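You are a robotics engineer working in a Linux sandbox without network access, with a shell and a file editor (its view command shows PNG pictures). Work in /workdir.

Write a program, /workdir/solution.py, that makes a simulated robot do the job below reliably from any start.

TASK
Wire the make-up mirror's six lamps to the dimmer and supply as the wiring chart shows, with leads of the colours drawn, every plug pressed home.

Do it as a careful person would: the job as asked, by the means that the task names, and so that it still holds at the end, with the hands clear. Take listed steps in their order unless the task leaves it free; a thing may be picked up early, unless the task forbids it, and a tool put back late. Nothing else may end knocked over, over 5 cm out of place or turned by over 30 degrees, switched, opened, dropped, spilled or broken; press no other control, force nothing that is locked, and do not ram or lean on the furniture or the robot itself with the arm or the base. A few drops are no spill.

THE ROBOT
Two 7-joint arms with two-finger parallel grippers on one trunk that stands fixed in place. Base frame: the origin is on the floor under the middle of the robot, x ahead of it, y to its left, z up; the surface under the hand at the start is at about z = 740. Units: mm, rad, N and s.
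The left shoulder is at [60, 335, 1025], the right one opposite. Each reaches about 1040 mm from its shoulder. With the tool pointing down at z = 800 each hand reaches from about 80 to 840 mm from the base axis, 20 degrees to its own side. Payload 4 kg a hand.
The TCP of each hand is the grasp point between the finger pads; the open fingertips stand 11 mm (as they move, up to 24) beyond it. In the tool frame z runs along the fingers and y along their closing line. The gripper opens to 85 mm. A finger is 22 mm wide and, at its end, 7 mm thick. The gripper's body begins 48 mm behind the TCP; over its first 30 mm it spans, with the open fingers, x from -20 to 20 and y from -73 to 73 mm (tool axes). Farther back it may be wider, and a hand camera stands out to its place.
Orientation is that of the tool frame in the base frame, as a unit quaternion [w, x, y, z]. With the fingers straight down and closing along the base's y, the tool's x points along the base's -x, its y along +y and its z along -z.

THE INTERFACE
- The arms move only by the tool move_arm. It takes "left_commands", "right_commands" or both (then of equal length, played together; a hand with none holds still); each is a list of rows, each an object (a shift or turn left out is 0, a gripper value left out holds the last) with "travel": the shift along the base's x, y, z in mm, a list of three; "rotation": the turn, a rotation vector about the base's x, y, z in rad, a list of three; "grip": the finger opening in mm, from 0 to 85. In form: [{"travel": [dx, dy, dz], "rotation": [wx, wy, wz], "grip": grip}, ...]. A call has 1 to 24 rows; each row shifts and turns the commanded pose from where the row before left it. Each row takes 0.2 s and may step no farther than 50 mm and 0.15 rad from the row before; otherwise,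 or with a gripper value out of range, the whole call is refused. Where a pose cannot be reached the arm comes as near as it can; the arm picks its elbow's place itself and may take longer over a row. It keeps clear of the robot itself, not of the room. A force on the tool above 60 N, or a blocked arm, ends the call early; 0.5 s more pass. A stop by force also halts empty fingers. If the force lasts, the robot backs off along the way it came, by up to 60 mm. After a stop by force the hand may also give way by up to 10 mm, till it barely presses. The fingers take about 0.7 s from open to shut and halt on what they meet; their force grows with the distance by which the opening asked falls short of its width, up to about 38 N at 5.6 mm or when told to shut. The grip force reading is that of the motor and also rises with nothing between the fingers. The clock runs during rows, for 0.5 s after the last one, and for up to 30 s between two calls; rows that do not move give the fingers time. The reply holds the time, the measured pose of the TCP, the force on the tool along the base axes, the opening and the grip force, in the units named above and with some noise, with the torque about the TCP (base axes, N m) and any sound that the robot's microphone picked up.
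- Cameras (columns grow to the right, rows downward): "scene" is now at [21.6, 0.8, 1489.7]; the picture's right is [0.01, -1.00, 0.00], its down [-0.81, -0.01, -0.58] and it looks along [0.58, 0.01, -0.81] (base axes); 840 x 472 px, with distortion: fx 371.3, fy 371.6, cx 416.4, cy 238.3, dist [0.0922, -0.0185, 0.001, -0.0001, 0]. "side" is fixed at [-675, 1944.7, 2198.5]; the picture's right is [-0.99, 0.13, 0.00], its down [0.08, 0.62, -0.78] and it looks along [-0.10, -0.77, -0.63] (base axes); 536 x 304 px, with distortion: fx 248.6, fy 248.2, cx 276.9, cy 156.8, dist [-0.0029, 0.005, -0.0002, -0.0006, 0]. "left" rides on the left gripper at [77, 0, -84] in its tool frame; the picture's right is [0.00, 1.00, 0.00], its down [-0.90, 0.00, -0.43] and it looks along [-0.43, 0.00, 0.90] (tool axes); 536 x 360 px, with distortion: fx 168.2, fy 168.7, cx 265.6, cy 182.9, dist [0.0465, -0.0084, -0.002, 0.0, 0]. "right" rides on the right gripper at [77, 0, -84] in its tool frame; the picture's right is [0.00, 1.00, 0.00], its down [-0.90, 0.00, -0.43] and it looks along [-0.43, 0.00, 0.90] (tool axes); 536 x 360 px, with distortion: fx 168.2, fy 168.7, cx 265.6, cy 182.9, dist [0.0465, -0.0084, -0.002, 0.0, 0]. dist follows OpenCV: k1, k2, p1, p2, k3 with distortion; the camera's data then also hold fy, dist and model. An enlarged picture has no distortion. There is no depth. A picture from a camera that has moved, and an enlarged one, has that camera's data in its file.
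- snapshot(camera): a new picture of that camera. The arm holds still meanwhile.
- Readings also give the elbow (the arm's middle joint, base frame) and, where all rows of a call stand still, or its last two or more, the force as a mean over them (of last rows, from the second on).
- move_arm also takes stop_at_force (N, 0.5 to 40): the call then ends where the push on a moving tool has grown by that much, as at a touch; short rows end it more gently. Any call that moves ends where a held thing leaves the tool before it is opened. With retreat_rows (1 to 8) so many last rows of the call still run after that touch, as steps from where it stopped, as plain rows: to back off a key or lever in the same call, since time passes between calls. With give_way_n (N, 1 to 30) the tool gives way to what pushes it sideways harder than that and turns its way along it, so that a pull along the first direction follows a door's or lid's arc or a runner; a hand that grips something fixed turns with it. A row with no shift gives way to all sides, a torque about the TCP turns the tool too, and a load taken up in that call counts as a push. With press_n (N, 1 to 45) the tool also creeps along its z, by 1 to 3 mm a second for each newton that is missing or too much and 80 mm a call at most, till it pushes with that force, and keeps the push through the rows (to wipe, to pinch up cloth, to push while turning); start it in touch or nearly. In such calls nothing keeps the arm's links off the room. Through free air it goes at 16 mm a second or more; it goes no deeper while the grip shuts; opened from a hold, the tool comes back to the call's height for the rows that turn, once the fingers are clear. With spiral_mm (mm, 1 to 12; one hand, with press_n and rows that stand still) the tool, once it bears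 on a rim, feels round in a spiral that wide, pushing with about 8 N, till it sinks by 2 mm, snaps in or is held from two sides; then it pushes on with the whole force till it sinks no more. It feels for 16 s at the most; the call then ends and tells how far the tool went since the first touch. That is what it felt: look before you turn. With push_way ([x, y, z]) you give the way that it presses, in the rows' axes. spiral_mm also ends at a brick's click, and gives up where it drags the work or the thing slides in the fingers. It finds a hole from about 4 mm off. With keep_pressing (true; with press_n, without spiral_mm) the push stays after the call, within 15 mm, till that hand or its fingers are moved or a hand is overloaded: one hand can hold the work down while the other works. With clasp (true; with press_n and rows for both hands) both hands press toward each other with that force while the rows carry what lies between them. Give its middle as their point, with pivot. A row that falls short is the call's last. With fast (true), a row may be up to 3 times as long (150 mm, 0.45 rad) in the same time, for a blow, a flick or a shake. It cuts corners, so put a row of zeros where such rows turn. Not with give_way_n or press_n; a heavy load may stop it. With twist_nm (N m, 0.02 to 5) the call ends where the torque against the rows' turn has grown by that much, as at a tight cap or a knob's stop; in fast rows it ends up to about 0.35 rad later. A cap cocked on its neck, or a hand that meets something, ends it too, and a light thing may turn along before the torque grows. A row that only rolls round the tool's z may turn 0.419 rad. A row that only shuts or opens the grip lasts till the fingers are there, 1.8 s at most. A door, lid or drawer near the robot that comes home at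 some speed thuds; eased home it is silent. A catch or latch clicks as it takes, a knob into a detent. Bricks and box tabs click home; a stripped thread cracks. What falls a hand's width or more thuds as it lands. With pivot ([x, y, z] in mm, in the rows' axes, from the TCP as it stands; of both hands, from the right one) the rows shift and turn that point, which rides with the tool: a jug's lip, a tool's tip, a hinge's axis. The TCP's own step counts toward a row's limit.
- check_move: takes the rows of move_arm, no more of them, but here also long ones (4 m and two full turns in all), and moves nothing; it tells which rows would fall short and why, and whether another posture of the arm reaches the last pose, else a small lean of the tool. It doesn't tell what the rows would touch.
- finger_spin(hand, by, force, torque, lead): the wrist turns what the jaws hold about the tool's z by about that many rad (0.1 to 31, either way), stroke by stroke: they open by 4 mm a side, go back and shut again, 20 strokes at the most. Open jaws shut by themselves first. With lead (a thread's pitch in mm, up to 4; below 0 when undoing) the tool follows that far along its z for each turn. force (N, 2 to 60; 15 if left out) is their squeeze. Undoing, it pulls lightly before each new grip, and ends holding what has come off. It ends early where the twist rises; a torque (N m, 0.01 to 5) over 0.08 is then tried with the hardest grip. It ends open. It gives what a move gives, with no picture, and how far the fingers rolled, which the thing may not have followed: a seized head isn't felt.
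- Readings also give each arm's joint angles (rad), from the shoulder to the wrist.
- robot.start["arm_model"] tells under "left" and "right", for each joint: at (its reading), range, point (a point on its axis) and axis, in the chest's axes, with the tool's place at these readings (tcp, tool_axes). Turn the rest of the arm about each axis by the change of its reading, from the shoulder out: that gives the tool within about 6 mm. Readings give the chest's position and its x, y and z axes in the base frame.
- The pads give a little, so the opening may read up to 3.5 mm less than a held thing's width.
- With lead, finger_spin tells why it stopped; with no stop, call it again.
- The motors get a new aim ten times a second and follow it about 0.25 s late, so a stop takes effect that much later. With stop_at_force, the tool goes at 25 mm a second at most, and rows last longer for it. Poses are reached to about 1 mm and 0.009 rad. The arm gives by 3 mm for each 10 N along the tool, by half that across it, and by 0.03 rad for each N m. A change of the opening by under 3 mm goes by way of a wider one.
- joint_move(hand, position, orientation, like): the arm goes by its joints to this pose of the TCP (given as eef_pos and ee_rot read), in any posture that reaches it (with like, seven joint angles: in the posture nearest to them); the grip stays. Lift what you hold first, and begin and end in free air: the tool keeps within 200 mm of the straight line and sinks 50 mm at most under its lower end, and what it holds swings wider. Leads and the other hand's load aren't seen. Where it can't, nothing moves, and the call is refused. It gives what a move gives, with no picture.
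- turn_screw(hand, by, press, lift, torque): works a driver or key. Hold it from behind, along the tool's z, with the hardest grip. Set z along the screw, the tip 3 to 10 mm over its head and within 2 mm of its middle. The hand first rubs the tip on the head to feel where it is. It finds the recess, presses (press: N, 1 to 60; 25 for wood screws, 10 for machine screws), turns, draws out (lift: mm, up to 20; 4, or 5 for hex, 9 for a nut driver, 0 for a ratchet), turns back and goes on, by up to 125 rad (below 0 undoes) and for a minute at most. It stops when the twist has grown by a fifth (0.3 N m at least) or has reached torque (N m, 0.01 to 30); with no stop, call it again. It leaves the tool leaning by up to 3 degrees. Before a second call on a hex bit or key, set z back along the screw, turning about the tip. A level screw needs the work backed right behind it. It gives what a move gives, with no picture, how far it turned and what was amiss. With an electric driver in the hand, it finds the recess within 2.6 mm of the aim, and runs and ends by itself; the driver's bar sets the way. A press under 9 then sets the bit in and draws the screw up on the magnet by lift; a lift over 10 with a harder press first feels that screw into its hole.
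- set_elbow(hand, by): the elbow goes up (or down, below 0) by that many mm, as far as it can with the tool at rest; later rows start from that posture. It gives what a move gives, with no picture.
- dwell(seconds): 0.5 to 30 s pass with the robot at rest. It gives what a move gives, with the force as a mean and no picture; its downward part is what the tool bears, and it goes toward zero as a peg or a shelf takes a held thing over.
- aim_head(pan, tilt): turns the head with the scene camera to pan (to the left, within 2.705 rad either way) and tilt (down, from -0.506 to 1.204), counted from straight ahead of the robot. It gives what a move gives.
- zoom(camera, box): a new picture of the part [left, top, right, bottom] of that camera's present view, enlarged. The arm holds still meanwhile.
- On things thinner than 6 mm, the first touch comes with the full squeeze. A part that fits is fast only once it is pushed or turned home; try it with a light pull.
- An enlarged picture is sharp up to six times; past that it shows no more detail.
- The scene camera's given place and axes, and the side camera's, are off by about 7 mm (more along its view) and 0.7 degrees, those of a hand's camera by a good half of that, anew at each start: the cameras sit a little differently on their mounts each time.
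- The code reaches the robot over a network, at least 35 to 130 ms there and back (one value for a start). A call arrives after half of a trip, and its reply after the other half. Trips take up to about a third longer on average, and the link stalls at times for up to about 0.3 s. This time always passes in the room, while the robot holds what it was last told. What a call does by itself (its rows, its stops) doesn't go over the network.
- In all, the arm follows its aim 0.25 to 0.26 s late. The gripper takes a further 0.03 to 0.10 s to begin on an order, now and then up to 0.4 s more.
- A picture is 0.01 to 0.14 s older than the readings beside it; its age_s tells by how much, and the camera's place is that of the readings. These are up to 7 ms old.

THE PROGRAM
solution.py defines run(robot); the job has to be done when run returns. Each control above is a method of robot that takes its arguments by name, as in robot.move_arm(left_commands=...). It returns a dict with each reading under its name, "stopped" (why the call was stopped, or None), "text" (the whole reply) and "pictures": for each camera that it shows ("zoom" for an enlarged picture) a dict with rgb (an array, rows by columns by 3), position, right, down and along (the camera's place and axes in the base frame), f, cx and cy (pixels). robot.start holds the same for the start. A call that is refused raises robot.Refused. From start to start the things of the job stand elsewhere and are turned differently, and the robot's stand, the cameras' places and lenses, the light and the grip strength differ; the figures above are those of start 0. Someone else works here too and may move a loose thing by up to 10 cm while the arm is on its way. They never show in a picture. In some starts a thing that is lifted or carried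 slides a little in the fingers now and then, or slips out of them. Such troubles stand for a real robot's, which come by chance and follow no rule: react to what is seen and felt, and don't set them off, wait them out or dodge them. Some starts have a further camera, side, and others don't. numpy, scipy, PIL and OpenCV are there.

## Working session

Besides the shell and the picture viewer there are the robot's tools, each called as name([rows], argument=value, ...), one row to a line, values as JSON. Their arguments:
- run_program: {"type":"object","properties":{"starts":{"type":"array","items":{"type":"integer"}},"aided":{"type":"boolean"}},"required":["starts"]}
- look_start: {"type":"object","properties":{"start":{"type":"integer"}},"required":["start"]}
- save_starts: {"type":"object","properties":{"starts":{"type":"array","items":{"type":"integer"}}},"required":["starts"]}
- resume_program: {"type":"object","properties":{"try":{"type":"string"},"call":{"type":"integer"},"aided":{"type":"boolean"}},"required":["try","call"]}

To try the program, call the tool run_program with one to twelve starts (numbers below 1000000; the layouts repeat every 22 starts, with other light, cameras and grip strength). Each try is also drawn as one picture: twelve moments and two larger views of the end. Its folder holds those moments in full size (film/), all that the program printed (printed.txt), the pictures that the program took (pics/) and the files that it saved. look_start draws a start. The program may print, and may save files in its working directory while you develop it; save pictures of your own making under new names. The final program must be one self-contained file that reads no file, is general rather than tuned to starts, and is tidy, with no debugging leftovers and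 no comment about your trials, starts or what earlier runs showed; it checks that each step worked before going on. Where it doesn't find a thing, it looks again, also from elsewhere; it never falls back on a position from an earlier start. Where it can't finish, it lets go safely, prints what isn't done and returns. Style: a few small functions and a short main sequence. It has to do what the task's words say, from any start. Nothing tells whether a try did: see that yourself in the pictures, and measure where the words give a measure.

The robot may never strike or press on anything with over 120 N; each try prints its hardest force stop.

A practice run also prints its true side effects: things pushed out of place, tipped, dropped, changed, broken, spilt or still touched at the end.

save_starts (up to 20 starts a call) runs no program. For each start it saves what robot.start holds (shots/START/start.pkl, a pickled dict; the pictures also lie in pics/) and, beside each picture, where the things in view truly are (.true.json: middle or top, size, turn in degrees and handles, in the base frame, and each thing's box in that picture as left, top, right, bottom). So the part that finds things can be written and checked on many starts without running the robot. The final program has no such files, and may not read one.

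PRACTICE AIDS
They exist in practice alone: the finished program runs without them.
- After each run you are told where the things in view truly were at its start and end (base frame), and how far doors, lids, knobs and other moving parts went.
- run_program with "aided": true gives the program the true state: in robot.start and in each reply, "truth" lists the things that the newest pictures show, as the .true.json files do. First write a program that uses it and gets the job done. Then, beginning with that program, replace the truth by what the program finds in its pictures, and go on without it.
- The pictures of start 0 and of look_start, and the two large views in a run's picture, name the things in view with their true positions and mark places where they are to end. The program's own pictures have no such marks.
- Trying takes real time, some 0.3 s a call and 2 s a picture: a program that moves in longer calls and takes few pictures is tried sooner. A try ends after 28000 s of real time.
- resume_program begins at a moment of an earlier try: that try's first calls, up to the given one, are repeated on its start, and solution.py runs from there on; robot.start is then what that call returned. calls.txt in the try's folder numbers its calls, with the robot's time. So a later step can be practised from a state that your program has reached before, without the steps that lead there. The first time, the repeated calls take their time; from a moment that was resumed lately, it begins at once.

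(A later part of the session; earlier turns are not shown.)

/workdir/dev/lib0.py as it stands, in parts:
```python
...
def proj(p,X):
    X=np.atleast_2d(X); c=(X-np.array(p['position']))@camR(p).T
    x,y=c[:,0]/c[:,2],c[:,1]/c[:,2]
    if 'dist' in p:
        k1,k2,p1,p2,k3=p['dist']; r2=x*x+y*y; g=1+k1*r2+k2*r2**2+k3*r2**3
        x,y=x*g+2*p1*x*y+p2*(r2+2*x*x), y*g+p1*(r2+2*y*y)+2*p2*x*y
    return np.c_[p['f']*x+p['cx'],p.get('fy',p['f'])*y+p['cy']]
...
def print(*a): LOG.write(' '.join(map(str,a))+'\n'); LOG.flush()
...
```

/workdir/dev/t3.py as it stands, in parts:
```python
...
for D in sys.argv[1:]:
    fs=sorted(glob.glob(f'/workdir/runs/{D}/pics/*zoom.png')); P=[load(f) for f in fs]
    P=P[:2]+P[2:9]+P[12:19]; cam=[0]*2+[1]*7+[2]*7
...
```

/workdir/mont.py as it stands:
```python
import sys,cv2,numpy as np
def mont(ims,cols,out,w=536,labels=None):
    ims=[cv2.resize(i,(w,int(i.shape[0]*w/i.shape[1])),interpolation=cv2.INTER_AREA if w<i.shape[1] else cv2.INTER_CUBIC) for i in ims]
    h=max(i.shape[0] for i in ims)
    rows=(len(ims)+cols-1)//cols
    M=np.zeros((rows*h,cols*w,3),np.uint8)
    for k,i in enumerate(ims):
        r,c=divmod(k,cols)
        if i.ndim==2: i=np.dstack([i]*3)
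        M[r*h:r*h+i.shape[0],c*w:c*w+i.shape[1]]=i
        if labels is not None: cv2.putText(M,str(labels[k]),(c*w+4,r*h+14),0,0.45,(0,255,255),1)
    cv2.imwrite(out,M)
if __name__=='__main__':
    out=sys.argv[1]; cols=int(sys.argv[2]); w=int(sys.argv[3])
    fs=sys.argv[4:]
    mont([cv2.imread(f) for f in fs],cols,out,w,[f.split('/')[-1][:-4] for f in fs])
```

View /workdir/v/a.png

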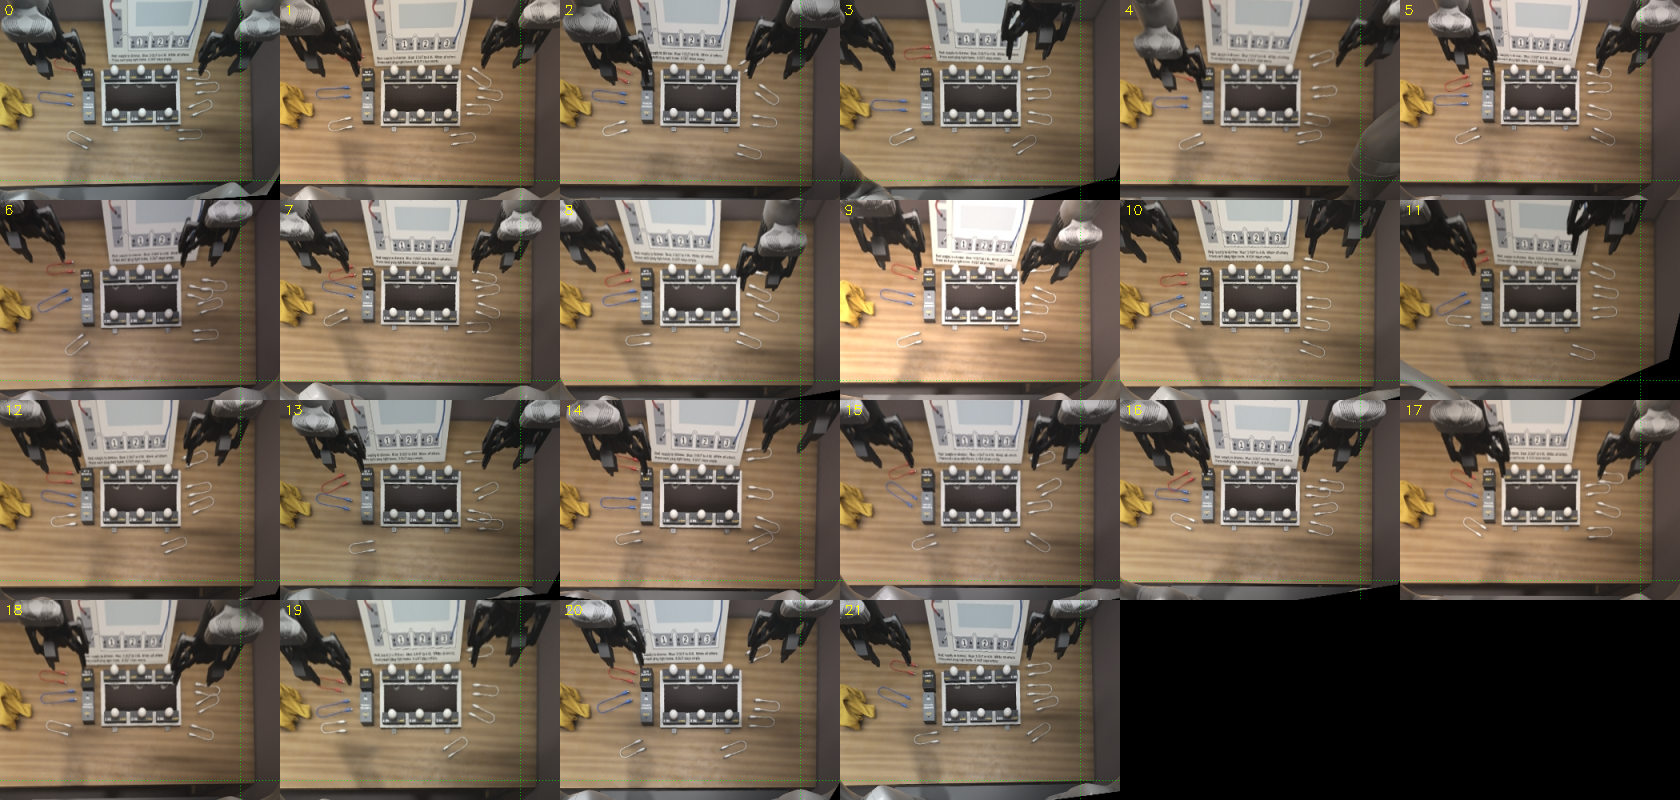

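```bash
cd /workdir; mkdir -p src; cat > src/a_head.py <<'E'
"""Wire the make-up mirror: seven leads, fourteen barrel plugs, upright sockets.

A lead is lifted by one plug. Each hand then takes a plug as it hangs tip down
from the other hand, and presses it into its socket, leaning to its own side.
Lengths are in mm. The mirror's frame has its origin amid the lamps' sockets,
x away from the robot and y to its left.
"""
from collections import namedtuple

import cv2
import numpy as np
from scipy.ndimage import maximum_filter
from scipy.optimize import least_squares
from scipy.spatial.transform import Rotation

UP = np.array([0.0, 0.0, 1.0])
SIDE = {"left": 1, "right": -1}
OTHER = {"left": "right", "right": "left"}

SOCKETS = {
    "1 IN": (-100, 165), "1 OUT": (-100, 85), "2 IN": (-100, 40), "2 OUT": (-100, -40),
    "3 IN": (-100, -85), "3 OUT": (-100, -165), "4 IN": (100, -165), "4 OUT": (100, -85),
    "5 IN": (100, -40), "5 OUT": (100, 40), "6 IN": (100, 85), "6 OUT": (100, 165),
    "dimmer OUT": (-100, 255), "dimmer IN": (0, 255), "supply OUT": (60, 255),
}
BULBS = np.array([(x, y, 21.0) for x in (-100, 100) for y in (-125, 0, 125)])
BENCH_Z = 740.0
SOCKET_HEIGHT = 34.3

# A plug, measured from its tip: barrel, body, then the lead's tapering sleeve.
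BARREL, BODY, SLEEVE = 9.5, 33.5, 42.0
BARREL_R, BODY_R, SLEEVE_R = 2.75, 5.5, (3.7, 2.5)
MIDDLE = (BARREL + BODY) / 2

Plug = namedtuple("Plug", "tip axis")  # the axis runs from the tip to the lead


E
cat > src/b_vision.py <<'E'
# ---------------------------------------------------------------- geometry

def unit(v):
    v = np.asarray(v, float)
    return v / np.linalg.norm(v, axis=-1, keepdims=True)


def turn(rotvec):
    return Rotation.from_rotvec(rotvec).as_matrix()


def heading(angle):
    return np.array([np.cos(angle), np.sin(angle), 0.0])


def bearing(v):
    return np.arctan2(v[1], v[0])


def nearest_angle(angle, to):
    return to + (angle - to + np.pi) % (2 * np.pi) - np.pi


def middle(plug):
    return plug.tip + MIDDLE * plug.axis


def plug_about(centre, axis):
    return Plug(centre - MIDDLE * axis, axis)


# ------------------------------------------------------------------ seeing

class View:
    """An enlarged picture, with its camera corrected for how it sits on its mount."""

    def __init__(self, picture, mount):
        axes = np.array([picture[key] for key in ("right", "down", "along")])
        self.origin = picture["position"] + mount[:3] @ axes
        self.axes = turn(-mount[3:]) @ axes
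        self.f, self.centre = picture["f"], np.array([picture["cx"], picture["cy"]])
        self.picture, self.rgb = picture, picture["rgb"]
        self.cache = {}

    def project(self, points):
        local = (points - self.origin) @ self.axes.T
        return self.f * local[..., :2] / local[..., 2:] + self.centre

    def scale(self, point):
        """Pixels to the mm at a point."""
        return self.f / ((point - self.origin) @ self.axes[2])

    def shows(self, points, margin=0):
        pixel = self.project(points)
        return np.all((pixel > margin) & (pixel < np.array(self.rgb.shape[1::-1]) - margin), axis=-1)

    def tones(self, blur=0.8):
        """Smoothed log colours, in which a shadow only adds a constant."""
        if blur not in self.cache:
            self.cache[blur] = np.log(cv2.GaussianBlur(self.rgb.astype(np.float32), (0, 0), blur) + 20)
        return self.cache[blur]

    def sample(self, points, blur=0.8):
        """The tones at a two-dimensional array of points."""
        pixels = self.project(points).astype(np.float32)
        return cv2.remap(self.tones(blur), pixels, None, cv2.INTER_LINEAR, borderMode=cv2.BORDER_REPLICATE)

    def at_height(self, point, z):
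        """Where the line of sight through a point has this height."""
        return self.origin + (point - self.origin) * (z - self.origin[2]) / (point[2] - self.origin[2])


def grid(centre, half, step, ways=np.eye(3)[:2]):
    """Points in rows and columns round a centre, level unless two other ways are given."""
    rows, columns = (np.arange(-round(h / step), round(h / step) + 1) * step for h in np.broadcast_to(half, 2))
    return centre + rows[:, None, None] * ways[0] + columns[None, :, None] * ways[1]


def blobs(image, size):
    return cv2.GaussianBlur(image, (0, 0), size) - cv2.GaussianBlur(image, (0, 0), 2.7 * size)


def peak(scores):
    return np.unravel_index(scores.argmax(), scores.shape)


def outline(plug, eye):
    """Points on a plug's outline as seen from the eye, their outward ways and their distances from the tip."""
    sight = unit(middle(plug) - eye)
    across = unit(np.cross(plug.axis, sight))
    back = np.cross(sight, across)
    bulge = np.cross(plug.axis, across)
    bulge *= np.sign(bulge @ back)
    flat = bulge @ back
    # Columns: from the tip, across, along a rim's bulge; then the outward way, across and back.
    half = [(s, BODY_R, 0, 1, 0) for s in np.linspace(BARREL + 1.5, BODY - 1.5, 12)]
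    half += [(s, BARREL_R, 0, 1, 0) for s in (3, 4.2, 5.4)]
    half += [(s, np.interp(s, (BODY, SLEEVE), SLEEVE_R), 0, 1, 0) for s in np.linspace(BODY + 3.5, SLEEVE - 1, 4)]
    half += [(BARREL, BODY_R * np.cos(a), -BODY_R * np.sin(a), flat * np.cos(a), -np.sin(a))
             for a in (0.55, 0.7, 0.85, 1.15, 1.43)]
    half += [(BODY, BODY_R * np.cos(a), BODY_R * np.sin(a), flat * np.cos(a), np.sin(a)) for a in (0.5, 0.65)]
    rows = np.vstack([half, np.array(half) * (1, -1, 1, -1, 1)])
    points = plug.tip + rows[:, :3] @ (plug.axis, across, bulge)
    ways = unit(rows[:, 3:] @ (across, back))
    nose = np.array([np.sin(a) * across - np.cos(a) * back for a in (-0.9, -0.3, 0.3, 0.9)])
    points = np.vstack([points, plug.tip + BARREL_R * (plug.axis + nose)])
    return points, np.vstack([ways, nose]), np.r_[rows[:, 0], np.zeros(len(nose))]


def match_plug(view, centre, axes, radius, step=0.5):
    """The plug with one of these axes that fits the picture best, within a radius across the line of sight."""
    sight = unit(centre - view.origin)
    first = unit(np.cross(sight, view.axes[0]))
    ways = np.array([first, np.cross(sight, first)])
    border = round(25 / step)
    screen = grid(centre, radius + border * step, step, ways)
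    tones = view.sample(screen, blur=max(0.8, round(0.4 * view.scale(centre), 1)))
    slopes = np.gradient(tones, axis=0) + 1j * np.gradient(tones, axis=1)
    edges = (slopes ** 2).sum(2) / ((abs(slopes) ** 2).sum(2) + (0.09 * step) ** 2) * view.shows(screen)
    size = len(screen) - 2 * border
    best = (-1.0, None)
    for axis in axes:
        points, outward, _ = outline(plug_about(centre, axis), view.origin)
        corners = np.rint((points - centre) @ ways.T / step).astype(int) + border
        weights = ((outward @ ways.T @ (1, -1j)) ** 2).astype(np.complex64)
        scores = sum((w * edges[i:i + size, j:j + size]).real for w, (i, j) in zip(weights, corners)) / len(points)
        if scores.max() > best[0]:
            i, j = peak(scores)
            best = (scores.max(), plug_about(screen[i + border, j + border], axis))
    return best


def edge_gaps(view, plug, reach):
    """How far outside each point of the outline the nearest clear edge lies, and how clear that is."""
    points, ways, along = outline(plug, view.origin)
    scale = view.scale(middle(plug))
    steps = np.linspace(-1, 1, 41) * (reach + 1.5 / scale)
    tones = view.sample(points[:, None] + steps[:, None] * ways[:, None], blur=max(0.8, round(0.15 * scale, 1)))
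    slopes = np.linalg.norm(np.gradient(tones, steps, axis=1), axis=2)
    slopes = cv2.GaussianBlur(slopes, (0, 1), 0.5 / scale / (steps[1] - steps[0]))
    crests = slopes * (slopes >= maximum_filter(slopes, (1, 3)))
    crests[:, [0, -1]] = 0
    chosen = (np.sqrt(crests) * np.exp(-0.5 * (steps / steps[-1]) ** 2)).argmax(1)
    clear = np.clip(crests[np.arange(len(points)), chosen] / 0.12 - 0.3, 0, 1) * view.shows(points)
    return steps[chosen], clear, ways, along


def fit_plug(views, guess, play=(3.0, 0.2), lying=False, part=(0, SLEEVE)):
    """Fit a plug's outline to the edges in some views. Gives the plug and the least share of its outline found.

    play is the doubt about the guess: about its place in mm, and about its axis in rad.
    """
    prior = 0.3 / np.repeat(play, 3)
    if lying:
        prior[[2, 5]] = 30, 1000
    plug = guess
    for reach in (1.5, 1.5, 1.0, 1.0, 0.6, 0.6, 0.6):
        rows = [np.diag(prior)]
        wanted = [prior * np.r_[middle(guess) - middle(plug), guess.axis - plug.axis]]
        found = []
        for view in views:
            gaps, clear, ways, along = edge_gaps(view, plug, reach)
            used = (along >= part[0]) & (along <= part[1])
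            weights = used * clear / np.sqrt(1 + (gaps / (0.3 * reach)) ** 2)
            sideways = ways - np.outer(ways @ plug.axis, plug.axis)
            rows.append(np.c_[ways, sideways * (along - MIDDLE)[:, None]] * weights[:, None])
            wanted.append(gaps * weights)
            found.append(np.mean((clear * (abs(gaps) < 0.3 + 0.6 / view.scale(middle(plug))))[used]))
        change = np.linalg.lstsq(np.vstack(rows), np.concatenate(wanted), rcond=None)[0]
        plug = plug_about(middle(plug) + change[:3], unit(plug.axis + change[3:]))
    return plug, min(found)


E
cat > dev/v.py <<'E'
import sys,json,glob,pickle,time,os; sys.path[:0]=['/workdir','/workdir/dev']
from mont import mont
for _f in sorted(glob.glob('/workdir/src/[a-y]_*.py')): exec(compile(open(_f).read(),_f,'exec'))
np.set_printoptions(precision=2,suppress=True,linewidth=170)
def load(f):
    f=f[:-4] if f.endswith('.png') else f
    p=json.load(open(f+'.json')); p={k:(np.array(v) if isinstance(v,list) else v) for k,v in p.items()}; p['rgb']=cv2.imread(f+'.png')[:,:,::-1].copy(); return p
def draw(view,plugs,half=32,size=360,at=None):
    c=middle(plugs[0]) if at is None else at; s=view.scale(c); k=size/(2*half*s); o=view.project(c)-half*s
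    I=cv2.warpAffine(view.rgb[:,:,::-1],np.array([[k,0,-k*o[0]],[0,k,-k*o[1]]]),(size,size),flags=cv2.INTER_CUBIC)
    for plug,col in zip(plugs,[(0,255,0),(0,0,255),(255,0,0)]*20):
        for u in (view.project(outline(plug,view.origin)[0])-o)*k: cv2.circle(I,tuple(np.rint(u*8).astype(int)),8,col,-1,cv2.LINE_AA,3)
    return I
E
cat > dev/t5.py <<'E'
from v import *
k=np.array([1,1,1,.01,.01,.01])
C=np.array([[3.28,-8.08,-5.56,-0.34,1.65,-0.45],[2.31,2.63,1.66,-0.19,0.3,0.82],[-2.87,3.87,-0.51,0,-0.23,-0.08]])*k
ims=[];V=[]
for f,c in (('005_start0/pics/005_zoom',1),('005_start0/pics/008_zoom',1),('004_start0/pics/003_zoom',1),('004_start0/pics/008_zoom',0),('003_start0/pics/004_zoom',0),('003_start0/pics/008_zoom',1)):
    v=View(load('/workdir/runs/'+f),C[c]); t=time.time()
    s,p=match_plug(v,np.array([390,-275,745.5]),[heading(a) for a in np.radians(np.arange(0,360,8))],15); t1=time.time()
    p=plug_about(v.at_height(middle(p),745.5),p.axis)
    p2,q=fit_plug([v],p,lying=True); t2=time.time(); p3,q3=fit_plug([v],p2)
    print('%.2f'%s,middle(p2),p2.axis,'%.2f'%q,middle(p3),p3.axis,'%.2f'%q3,'%.2f %.2f'%(t1-t,t2-t1)); ims.append(draw(v,[p2],25,500)); V.append(v)
    if c==1 and len(V)<3: print(edge_gaps(v,p3,1.)[0])
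p,q=fit_plug(V,p2); print(middle(p),p.axis,q)
mont(ims,3,'/workdir/v/a.png',500)
E
cd dev; python3 t5.py
```

```text
0.85 [ 396.97 -279.72  745.5 ] [ 0.05 -1.    0.  ] 0.95 [ 396.99 -279.12  745.55] [ 0.05 -0.89  0.45] 0.87 0.03 0.01
[ 0.    0.    0.   -0.07 -0.14 -0.14 -0.14 -0.14 -0.21 -0.21 -0.28 -0.28  0.07  0.    0.    0.28  0.21  0.21  0.21  0.07 -0.07 -0.28 -0.64 -0.78 -0.14 -0.07 -0.14 -0.07
 -0.14 -0.14 -0.14 -0.14 -0.14 -0.21 -0.21 -0.21 -0.21 -0.28  0.28  0.42  0.57  0.42  0.42  0.49  0.42  0.07 -0.14 -0.28 -0.57 -0.78  0.   -0.21  0.85 -1.06 -0.71  0.85]
0.88 [ 396.94 -279.41  745.5 ] [ 0.05 -1.    0.  ] 0.95 [ 396.93 -278.89  745.56] [ 0.05 -0.92  0.38] 0.80 0.03 0.01
[ 0.06  0.06  0.    0.   -0.06 -0.06 -0.12 -0.12 -0.12 -0.19 -0.19 -0.25  0.06  0.06  0.06  0.25  0.19  0.19  0.19  0.19  0.   -0.12 -0.44 -0.56 -0.31 -0.37  0.    0.06
  0.    0.   -0.06 -0.06 -0.12 -0.19 -0.19 -0.19 -0.25 -0.25  0.56  0.56  0.56  0.19  0.19  0.19  0.19  0.19  0.   -0.19 -0.44 -0.5  -0.12  0.    0.93 -0.87 -0.25  0.81]
0.84 [ 397.08 -279.43  745.5 ] [ 0.05 -1.   -0.  ] 0.91 [ 397.05 -279.04  745.48] [ 0.06 -0.93 -0.37] 0.77 0.02 0.01
0.72 [ 396.98 -279.43  745.5 ] [ 0.06 -1.    0.  ] 0.86 [ 397.01 -279.05  745.38] [ 0.14 -0.97 -0.19] 0.88 0.03 0.01
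0.73 [ 396.88 -279.43  745.5 ] [ 0.05 -1.   -0.  ] 0.88 [ 396.94 -279.09  745.41] [ 0.15 -0.97 -0.19] 0.89 0.03 0.01
0.75 [ 397.08 -278.92  745.5 ] [ 0.04 -1.    0.  ] 0.87 [ 397.06 -278.97  745.49] [-0.05 -0.94  0.33] 0.80 0.02 0.01
[ 397.   -279.39  745.39] [ 0.05 -1.    0.01] 0.85714287
```

View /workdir/v/a.png

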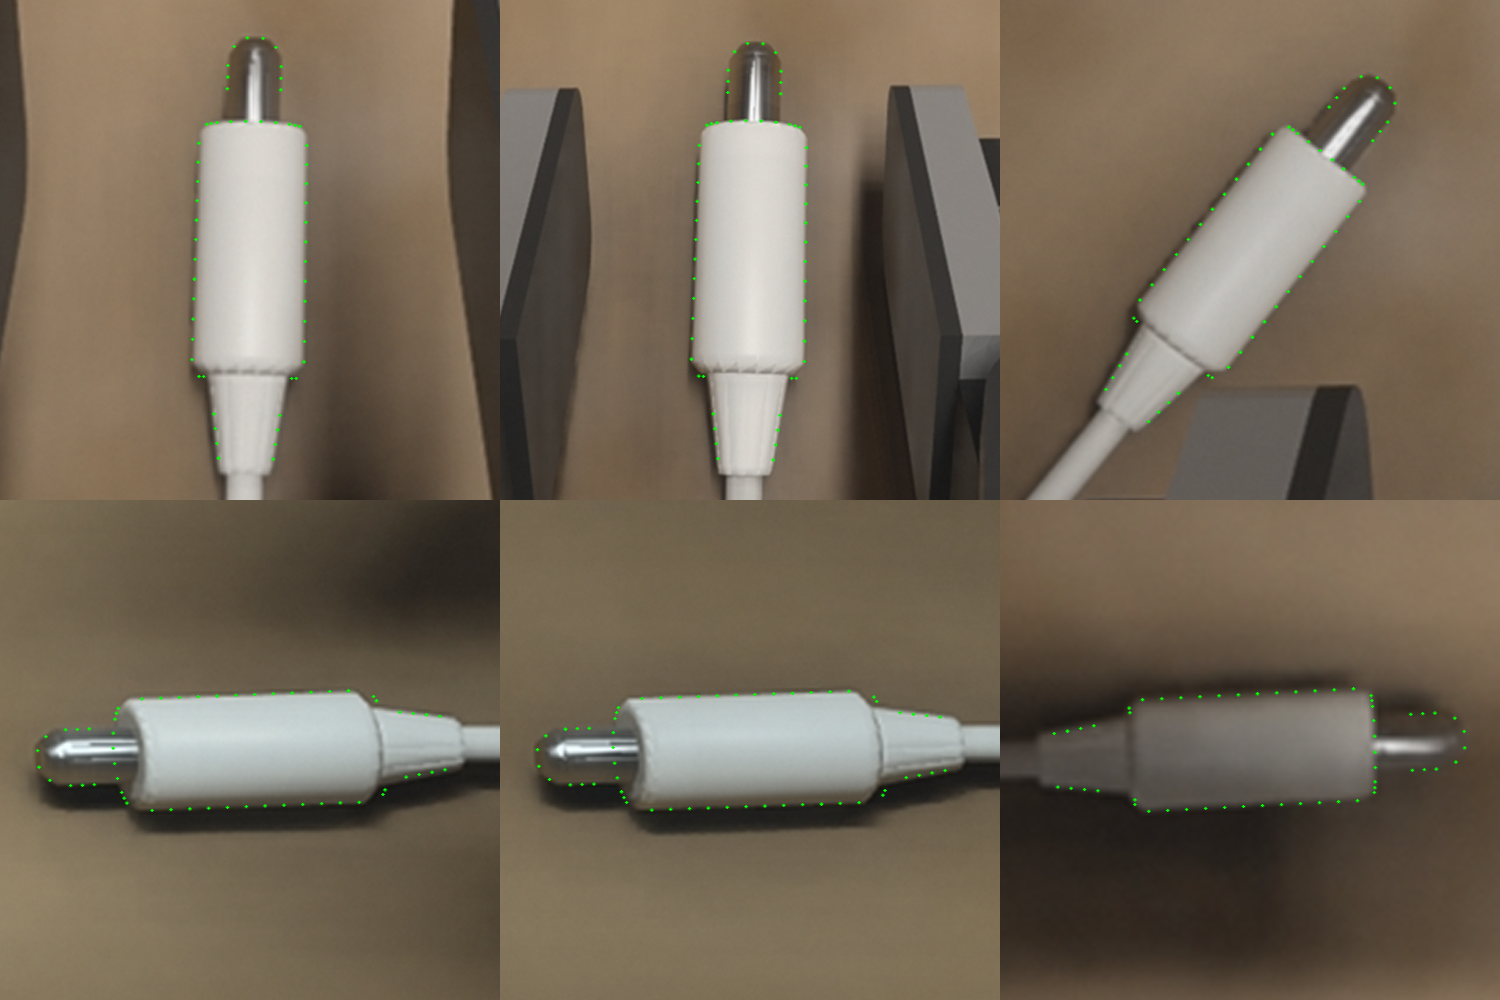

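```bash
cd /workdir && ls . src dev runs && cat src/a_head.py src/b_vision.py
```

```text
.:
dev
mont.py
pics
runs
shots
solution.py
src
start0
v

dev:
e1.py
e2.py
e3.py
e4.py
e5.py
layouts.pkl
lib0.py
log.txt
t1.py
t2.py
t3.py
t4.py
t5.py
u.py
v.py

runs:
003_start0
004_start0
005_start0
006_start0
007_start0
007_start22
008_start22
009_start0
010_start0

src:
a_head.py
b_vision.py
"""Wire the make-up mirror: seven leads, fourteen barrel plugs, upright sockets.

A lead is lifted by one plug. Each hand then takes a plug as it hangs tip down
from the other hand, and presses it into its socket, leaning to its own side.
Lengths are in mm. The mirror's frame has its origin amid the lamps' sockets,
x away from the robot and y to its left.
"""
from collections import namedtuple

import cv2
import numpy as np
from scipy.ndimage import maximum_filter
from scipy.optimize import least_squares
from scipy.spatial.transform import Rotation

UP = np.array([0.0, 0.0, 1.0])
SIDE = {"left": 1, "right": -1}
OTHER = {"left": "right", "right": "left"}

SOCKETS = {
    "1 IN": (-100, 165), "1 OUT": (-100, 85), "2 IN": (-100, 40), "2 OUT": (-100, -40),
    "3 IN": (-100, -85), "3 OUT": (-100, -165), "4 IN": (100, -165), "4 OUT": (100, -85),
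    "5 IN": (100, -40), "5 OUT": (100, 40), "6 IN": (100, 85), "6 OUT": (100, 165),
    "dimmer OUT": (-100, 255), "dimmer IN": (0, 255), "supply OUT": (60, 255),
}
BULBS = np.array([(x, y, 21.0) for x in (-100, 100) for y in (-125, 0, 125)])
BENCH_Z = 740.0
SOCKET_HEIGHT = 34.3

# A plug, measured from its tip: barrel, body, then the lead's tapering sleeve.
BARREL, BODY, SLEEVE = 9.5, 33.5, 42.0
BARREL_R, BODY_R, SLEEVE_R = 2.75, 5.5, (3.7, 2.5)
MIDDLE = (BARREL + BODY) / 2

Plug = namedtuple("Plug", "tip axis")  # the axis runs from the tip to the lead


# ---------------------------------------------------------------- geometry

def unit(v):
    v = np.asarray(v, float)
    return v / np.linalg.norm(v, axis=-1, keepdims=True)


def turn(rotvec):
    return Rotation.from_rotvec(rotvec).as_matrix()


def heading(angle):
    return np.array([np.cos(angle), np.sin(angle), 0.0])


def bearing(v):
    return np.arctan2(v[1], v[0])


def nearest_angle(angle, to):
    return to + (angle - to + np.pi) % (2 * np.pi) - np.pi


def middle(plug):
    return plug.tip + MIDDLE * plug.axis


def plug_about(centre, axis):
    return Plug(centre - MIDDLE * axis, axis)


# ------------------------------------------------------------------ seeing

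class View:
    """An enlarged picture, with its camera corrected for how it sits on its mount."""

    def __init__(self, picture, mount):
        axes = np.array([picture[key] for key in ("right", "down", "along")])
        self.origin = picture["position"] + mount[:3] @ axes
        self.axes = turn(-mount[3:]) @ axes
        self.f, self.centre = picture["f"], np.array([picture["cx"], picture["cy"]])
        self.picture, self.rgb = picture, picture["rgb"]
        self.cache = {}

    def project(self, points):
        local = (points - self.origin) @ self.axes.T
        return self.f * local[..., :2] / local[..., 2:] + self.centre

    def scale(self, point):
        """Pixels to the mm at a point."""
        return self.f / ((point - self.origin) @ self.axes[2])

    def shows(self, points, margin=0):
        pixel = self.project(points)
        return np.all((pixel > margin) & (pixel < np.array(self.rgb.shape[1::-1]) - margin), axis=-1)

    def tones(self, blur=0.8):
        """Smoothed log colours, in which a shadow only adds a constant."""
        if blur not in self.cache:
            self.cache[blur] = np.log(cv2.GaussianBlur(self.rgb.astype(np.float32), (0, 0), blur) + 20)
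        return self.cache[blur]

    def sample(self, points, blur=0.8):
        """The tones at a two-dimensional array of points."""
        pixels = self.project(points).astype(np.float32)
        return cv2.remap(self.tones(blur), pixels, None, cv2.INTER_LINEAR, borderMode=cv2.BORDER_REPLICATE)

    def at_height(self, point, z):
        """Where the line of sight through a point has this height."""
        return self.origin + (point - self.origin) * (z - self.origin[2]) / (point[2] - self.origin[2])


def grid(centre, half, step, ways=np.eye(3)[:2]):
    """Points in rows and columns round a centre, level unless two other ways are given."""
    rows, columns = (np.arange(-round(h / step), round(h / step) + 1) * step for h in np.broadcast_to(half, 2))
    return centre + rows[:, None, None] * ways[0] + columns[None, :, None] * ways[1]


def blobs(image, size):
    return cv2.GaussianBlur(image, (0, 0), size) - cv2.GaussianBlur(image, (0, 0), 2.7 * size)


def peak(scores):
    return np.unravel_index(scores.argmax(), scores.shape)


def outline(plug, eye):
    """Points on a plug's outline as seen from the eye, their outward ways and their distances from the tip."""
    sight = unit(middle(plug) - eye)
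    across = unit(np.cross(plug.axis, sight))
    back = np.cross(sight, across)
    bulge = np.cross(plug.axis, across)
    bulge *= np.sign(bulge @ back)
    flat = bulge @ back
    # Columns: from the tip, across, along a rim's bulge; then the outward way, across and back.
    half = [(s, BODY_R, 0, 1, 0) for s in np.linspace(BARREL + 1.5, BODY - 1.5, 12)]
    half += [(s, BARREL_R, 0, 1, 0) for s in (3, 4.2, 5.4)]
    half += [(s, np.interp(s, (BODY, SLEEVE), SLEEVE_R), 0, 1, 0) for s in np.linspace(BODY + 3.5, SLEEVE - 1, 4)]
    half += [(BARREL, BODY_R * np.cos(a), -BODY_R * np.sin(a), flat * np.cos(a), -np.sin(a))
             for a in (0.55, 0.7, 0.85, 1.15, 1.43)]
    half += [(BODY, BODY_R * np.cos(a), BODY_R * np.sin(a), flat * np.cos(a), np.sin(a)) for a in (0.5, 0.65)]
    rows = np.vstack([half, np.array(half) * (1, -1, 1, -1, 1)])
    points = plug.tip + rows[:, :3] @ (plug.axis, across, bulge)
    ways = unit(rows[:, 3:] @ (across, back))
    nose = np.array([np.sin(a) * across - np.cos(a) * back for a in (-0.9, -0.3, 0.3, 0.9)])
    points = np.vstack([points, plug.tip + BARREL_R * (plug.axis + nose)])
    return points, np.vstack([ways, nose]), np.r_[rows[:, 0], np.zeros(len(nose))]


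def match_plug(view, centre, axes, radius, step=0.5):
    """The plug with one of these axes that fits the picture best, within a radius across the line of sight."""
    sight = unit(centre - view.origin)
    first = unit(np.cross(sight, view.axes[0]))
    ways = np.array([first, np.cross(sight, first)])
    border = round(25 / step)
    screen = grid(centre, radius + border * step, step, ways)
    tones = view.sample(screen, blur=max(0.8, round(0.4 * view.scale(centre), 1)))
    slopes = np.gradient(tones, axis=0) + 1j * np.gradient(tones, axis=1)
    edges = (slopes ** 2).sum(2) / ((abs(slopes) ** 2).sum(2) + (0.09 * step) ** 2) * view.shows(screen)
    size = len(screen) - 2 * border
    best = (-1.0, None)
    for axis in axes:
        points, outward, _ = outline(plug_about(centre, axis), view.origin)
        corners = np.rint((points - centre) @ ways.T / step).astype(int) + border
        weights = ((outward @ ways.T @ (1, -1j)) ** 2).astype(np.complex64)
        scores = sum((w * edges[i:i + size, j:j + size]).real for w, (i, j) in zip(weights, corners)) / len(points)
        if scores.max() > best[0]:
            i, j = peak(scores)
            best = (scores.max(), plug_about(screen[i + border, j + border], axis))
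    return best


def edge_gaps(view, plug, reach):
    """How far outside each point of the outline the nearest clear edge lies, and how clear that is."""
    points, ways, along = outline(plug, view.origin)
    scale = view.scale(middle(plug))
    steps = np.linspace(-1, 1, 41) * (reach + 1.5 / scale)
    tones = view.sample(points[:, None] + steps[:, None] * ways[:, None], blur=max(0.8, round(0.15 * scale, 1)))
    slopes = np.linalg.norm(np.gradient(tones, steps, axis=1), axis=2)
    slopes = cv2.GaussianBlur(slopes, (0, 1), 0.5 / scale / (steps[1] - steps[0]))
    crests = slopes * (slopes >= maximum_filter(slopes, (1, 3)))
    crests[:, [0, -1]] = 0
    chosen = (np.sqrt(crests) * np.exp(-0.5 * (steps / steps[-1]) ** 2)).argmax(1)
    clear = np.clip(crests[np.arange(len(points)), chosen] / 0.12 - 0.3, 0, 1) * view.shows(points)
    return steps[chosen], clear, ways, along


def fit_plug(views, guess, play=(3.0, 0.2), lying=False, part=(0, SLEEVE)):
    """Fit a plug's outline to the edges in some views. Gives the plug and the least share of its outline found.

    play is the doubt about the guess: about its place in mm, and about its axis in rad.
    """
    prior = 0.3 / np.repeat(play, 3)
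    if lying:
        prior[[2, 5]] = 30, 1000
    plug = guess
    for reach in (1.5, 1.5, 1.0, 1.0, 0.6, 0.6, 0.6):
        rows = [np.diag(prior)]
        wanted = [prior * np.r_[middle(guess) - middle(plug), guess.axis - plug.axis]]
        found = []
        for view in views:
            gaps, clear, ways, along = edge_gaps(view, plug, reach)
            used = (along >= part[0]) & (along <= part[1])
            weights = used * clear / np.sqrt(1 + (gaps / (0.3 * reach)) ** 2)
            sideways = ways - np.outer(ways @ plug.axis, plug.axis)
            rows.append(np.c_[ways, sideways * (along - MIDDLE)[:, None]] * weights[:, None])
            wanted.append(gaps * weights)
            found.append(np.mean((clear * (abs(gaps) < 0.3 + 0.6 / view.scale(middle(plug))))[used]))
        change = np.linalg.lstsq(np.vstack(rows), np.concatenate(wanted), rcond=None)[0]
        plug = plug_about(middle(plug) + change[:3], unit(plug.axis + change[3:]))
    return plug, min(found)
```

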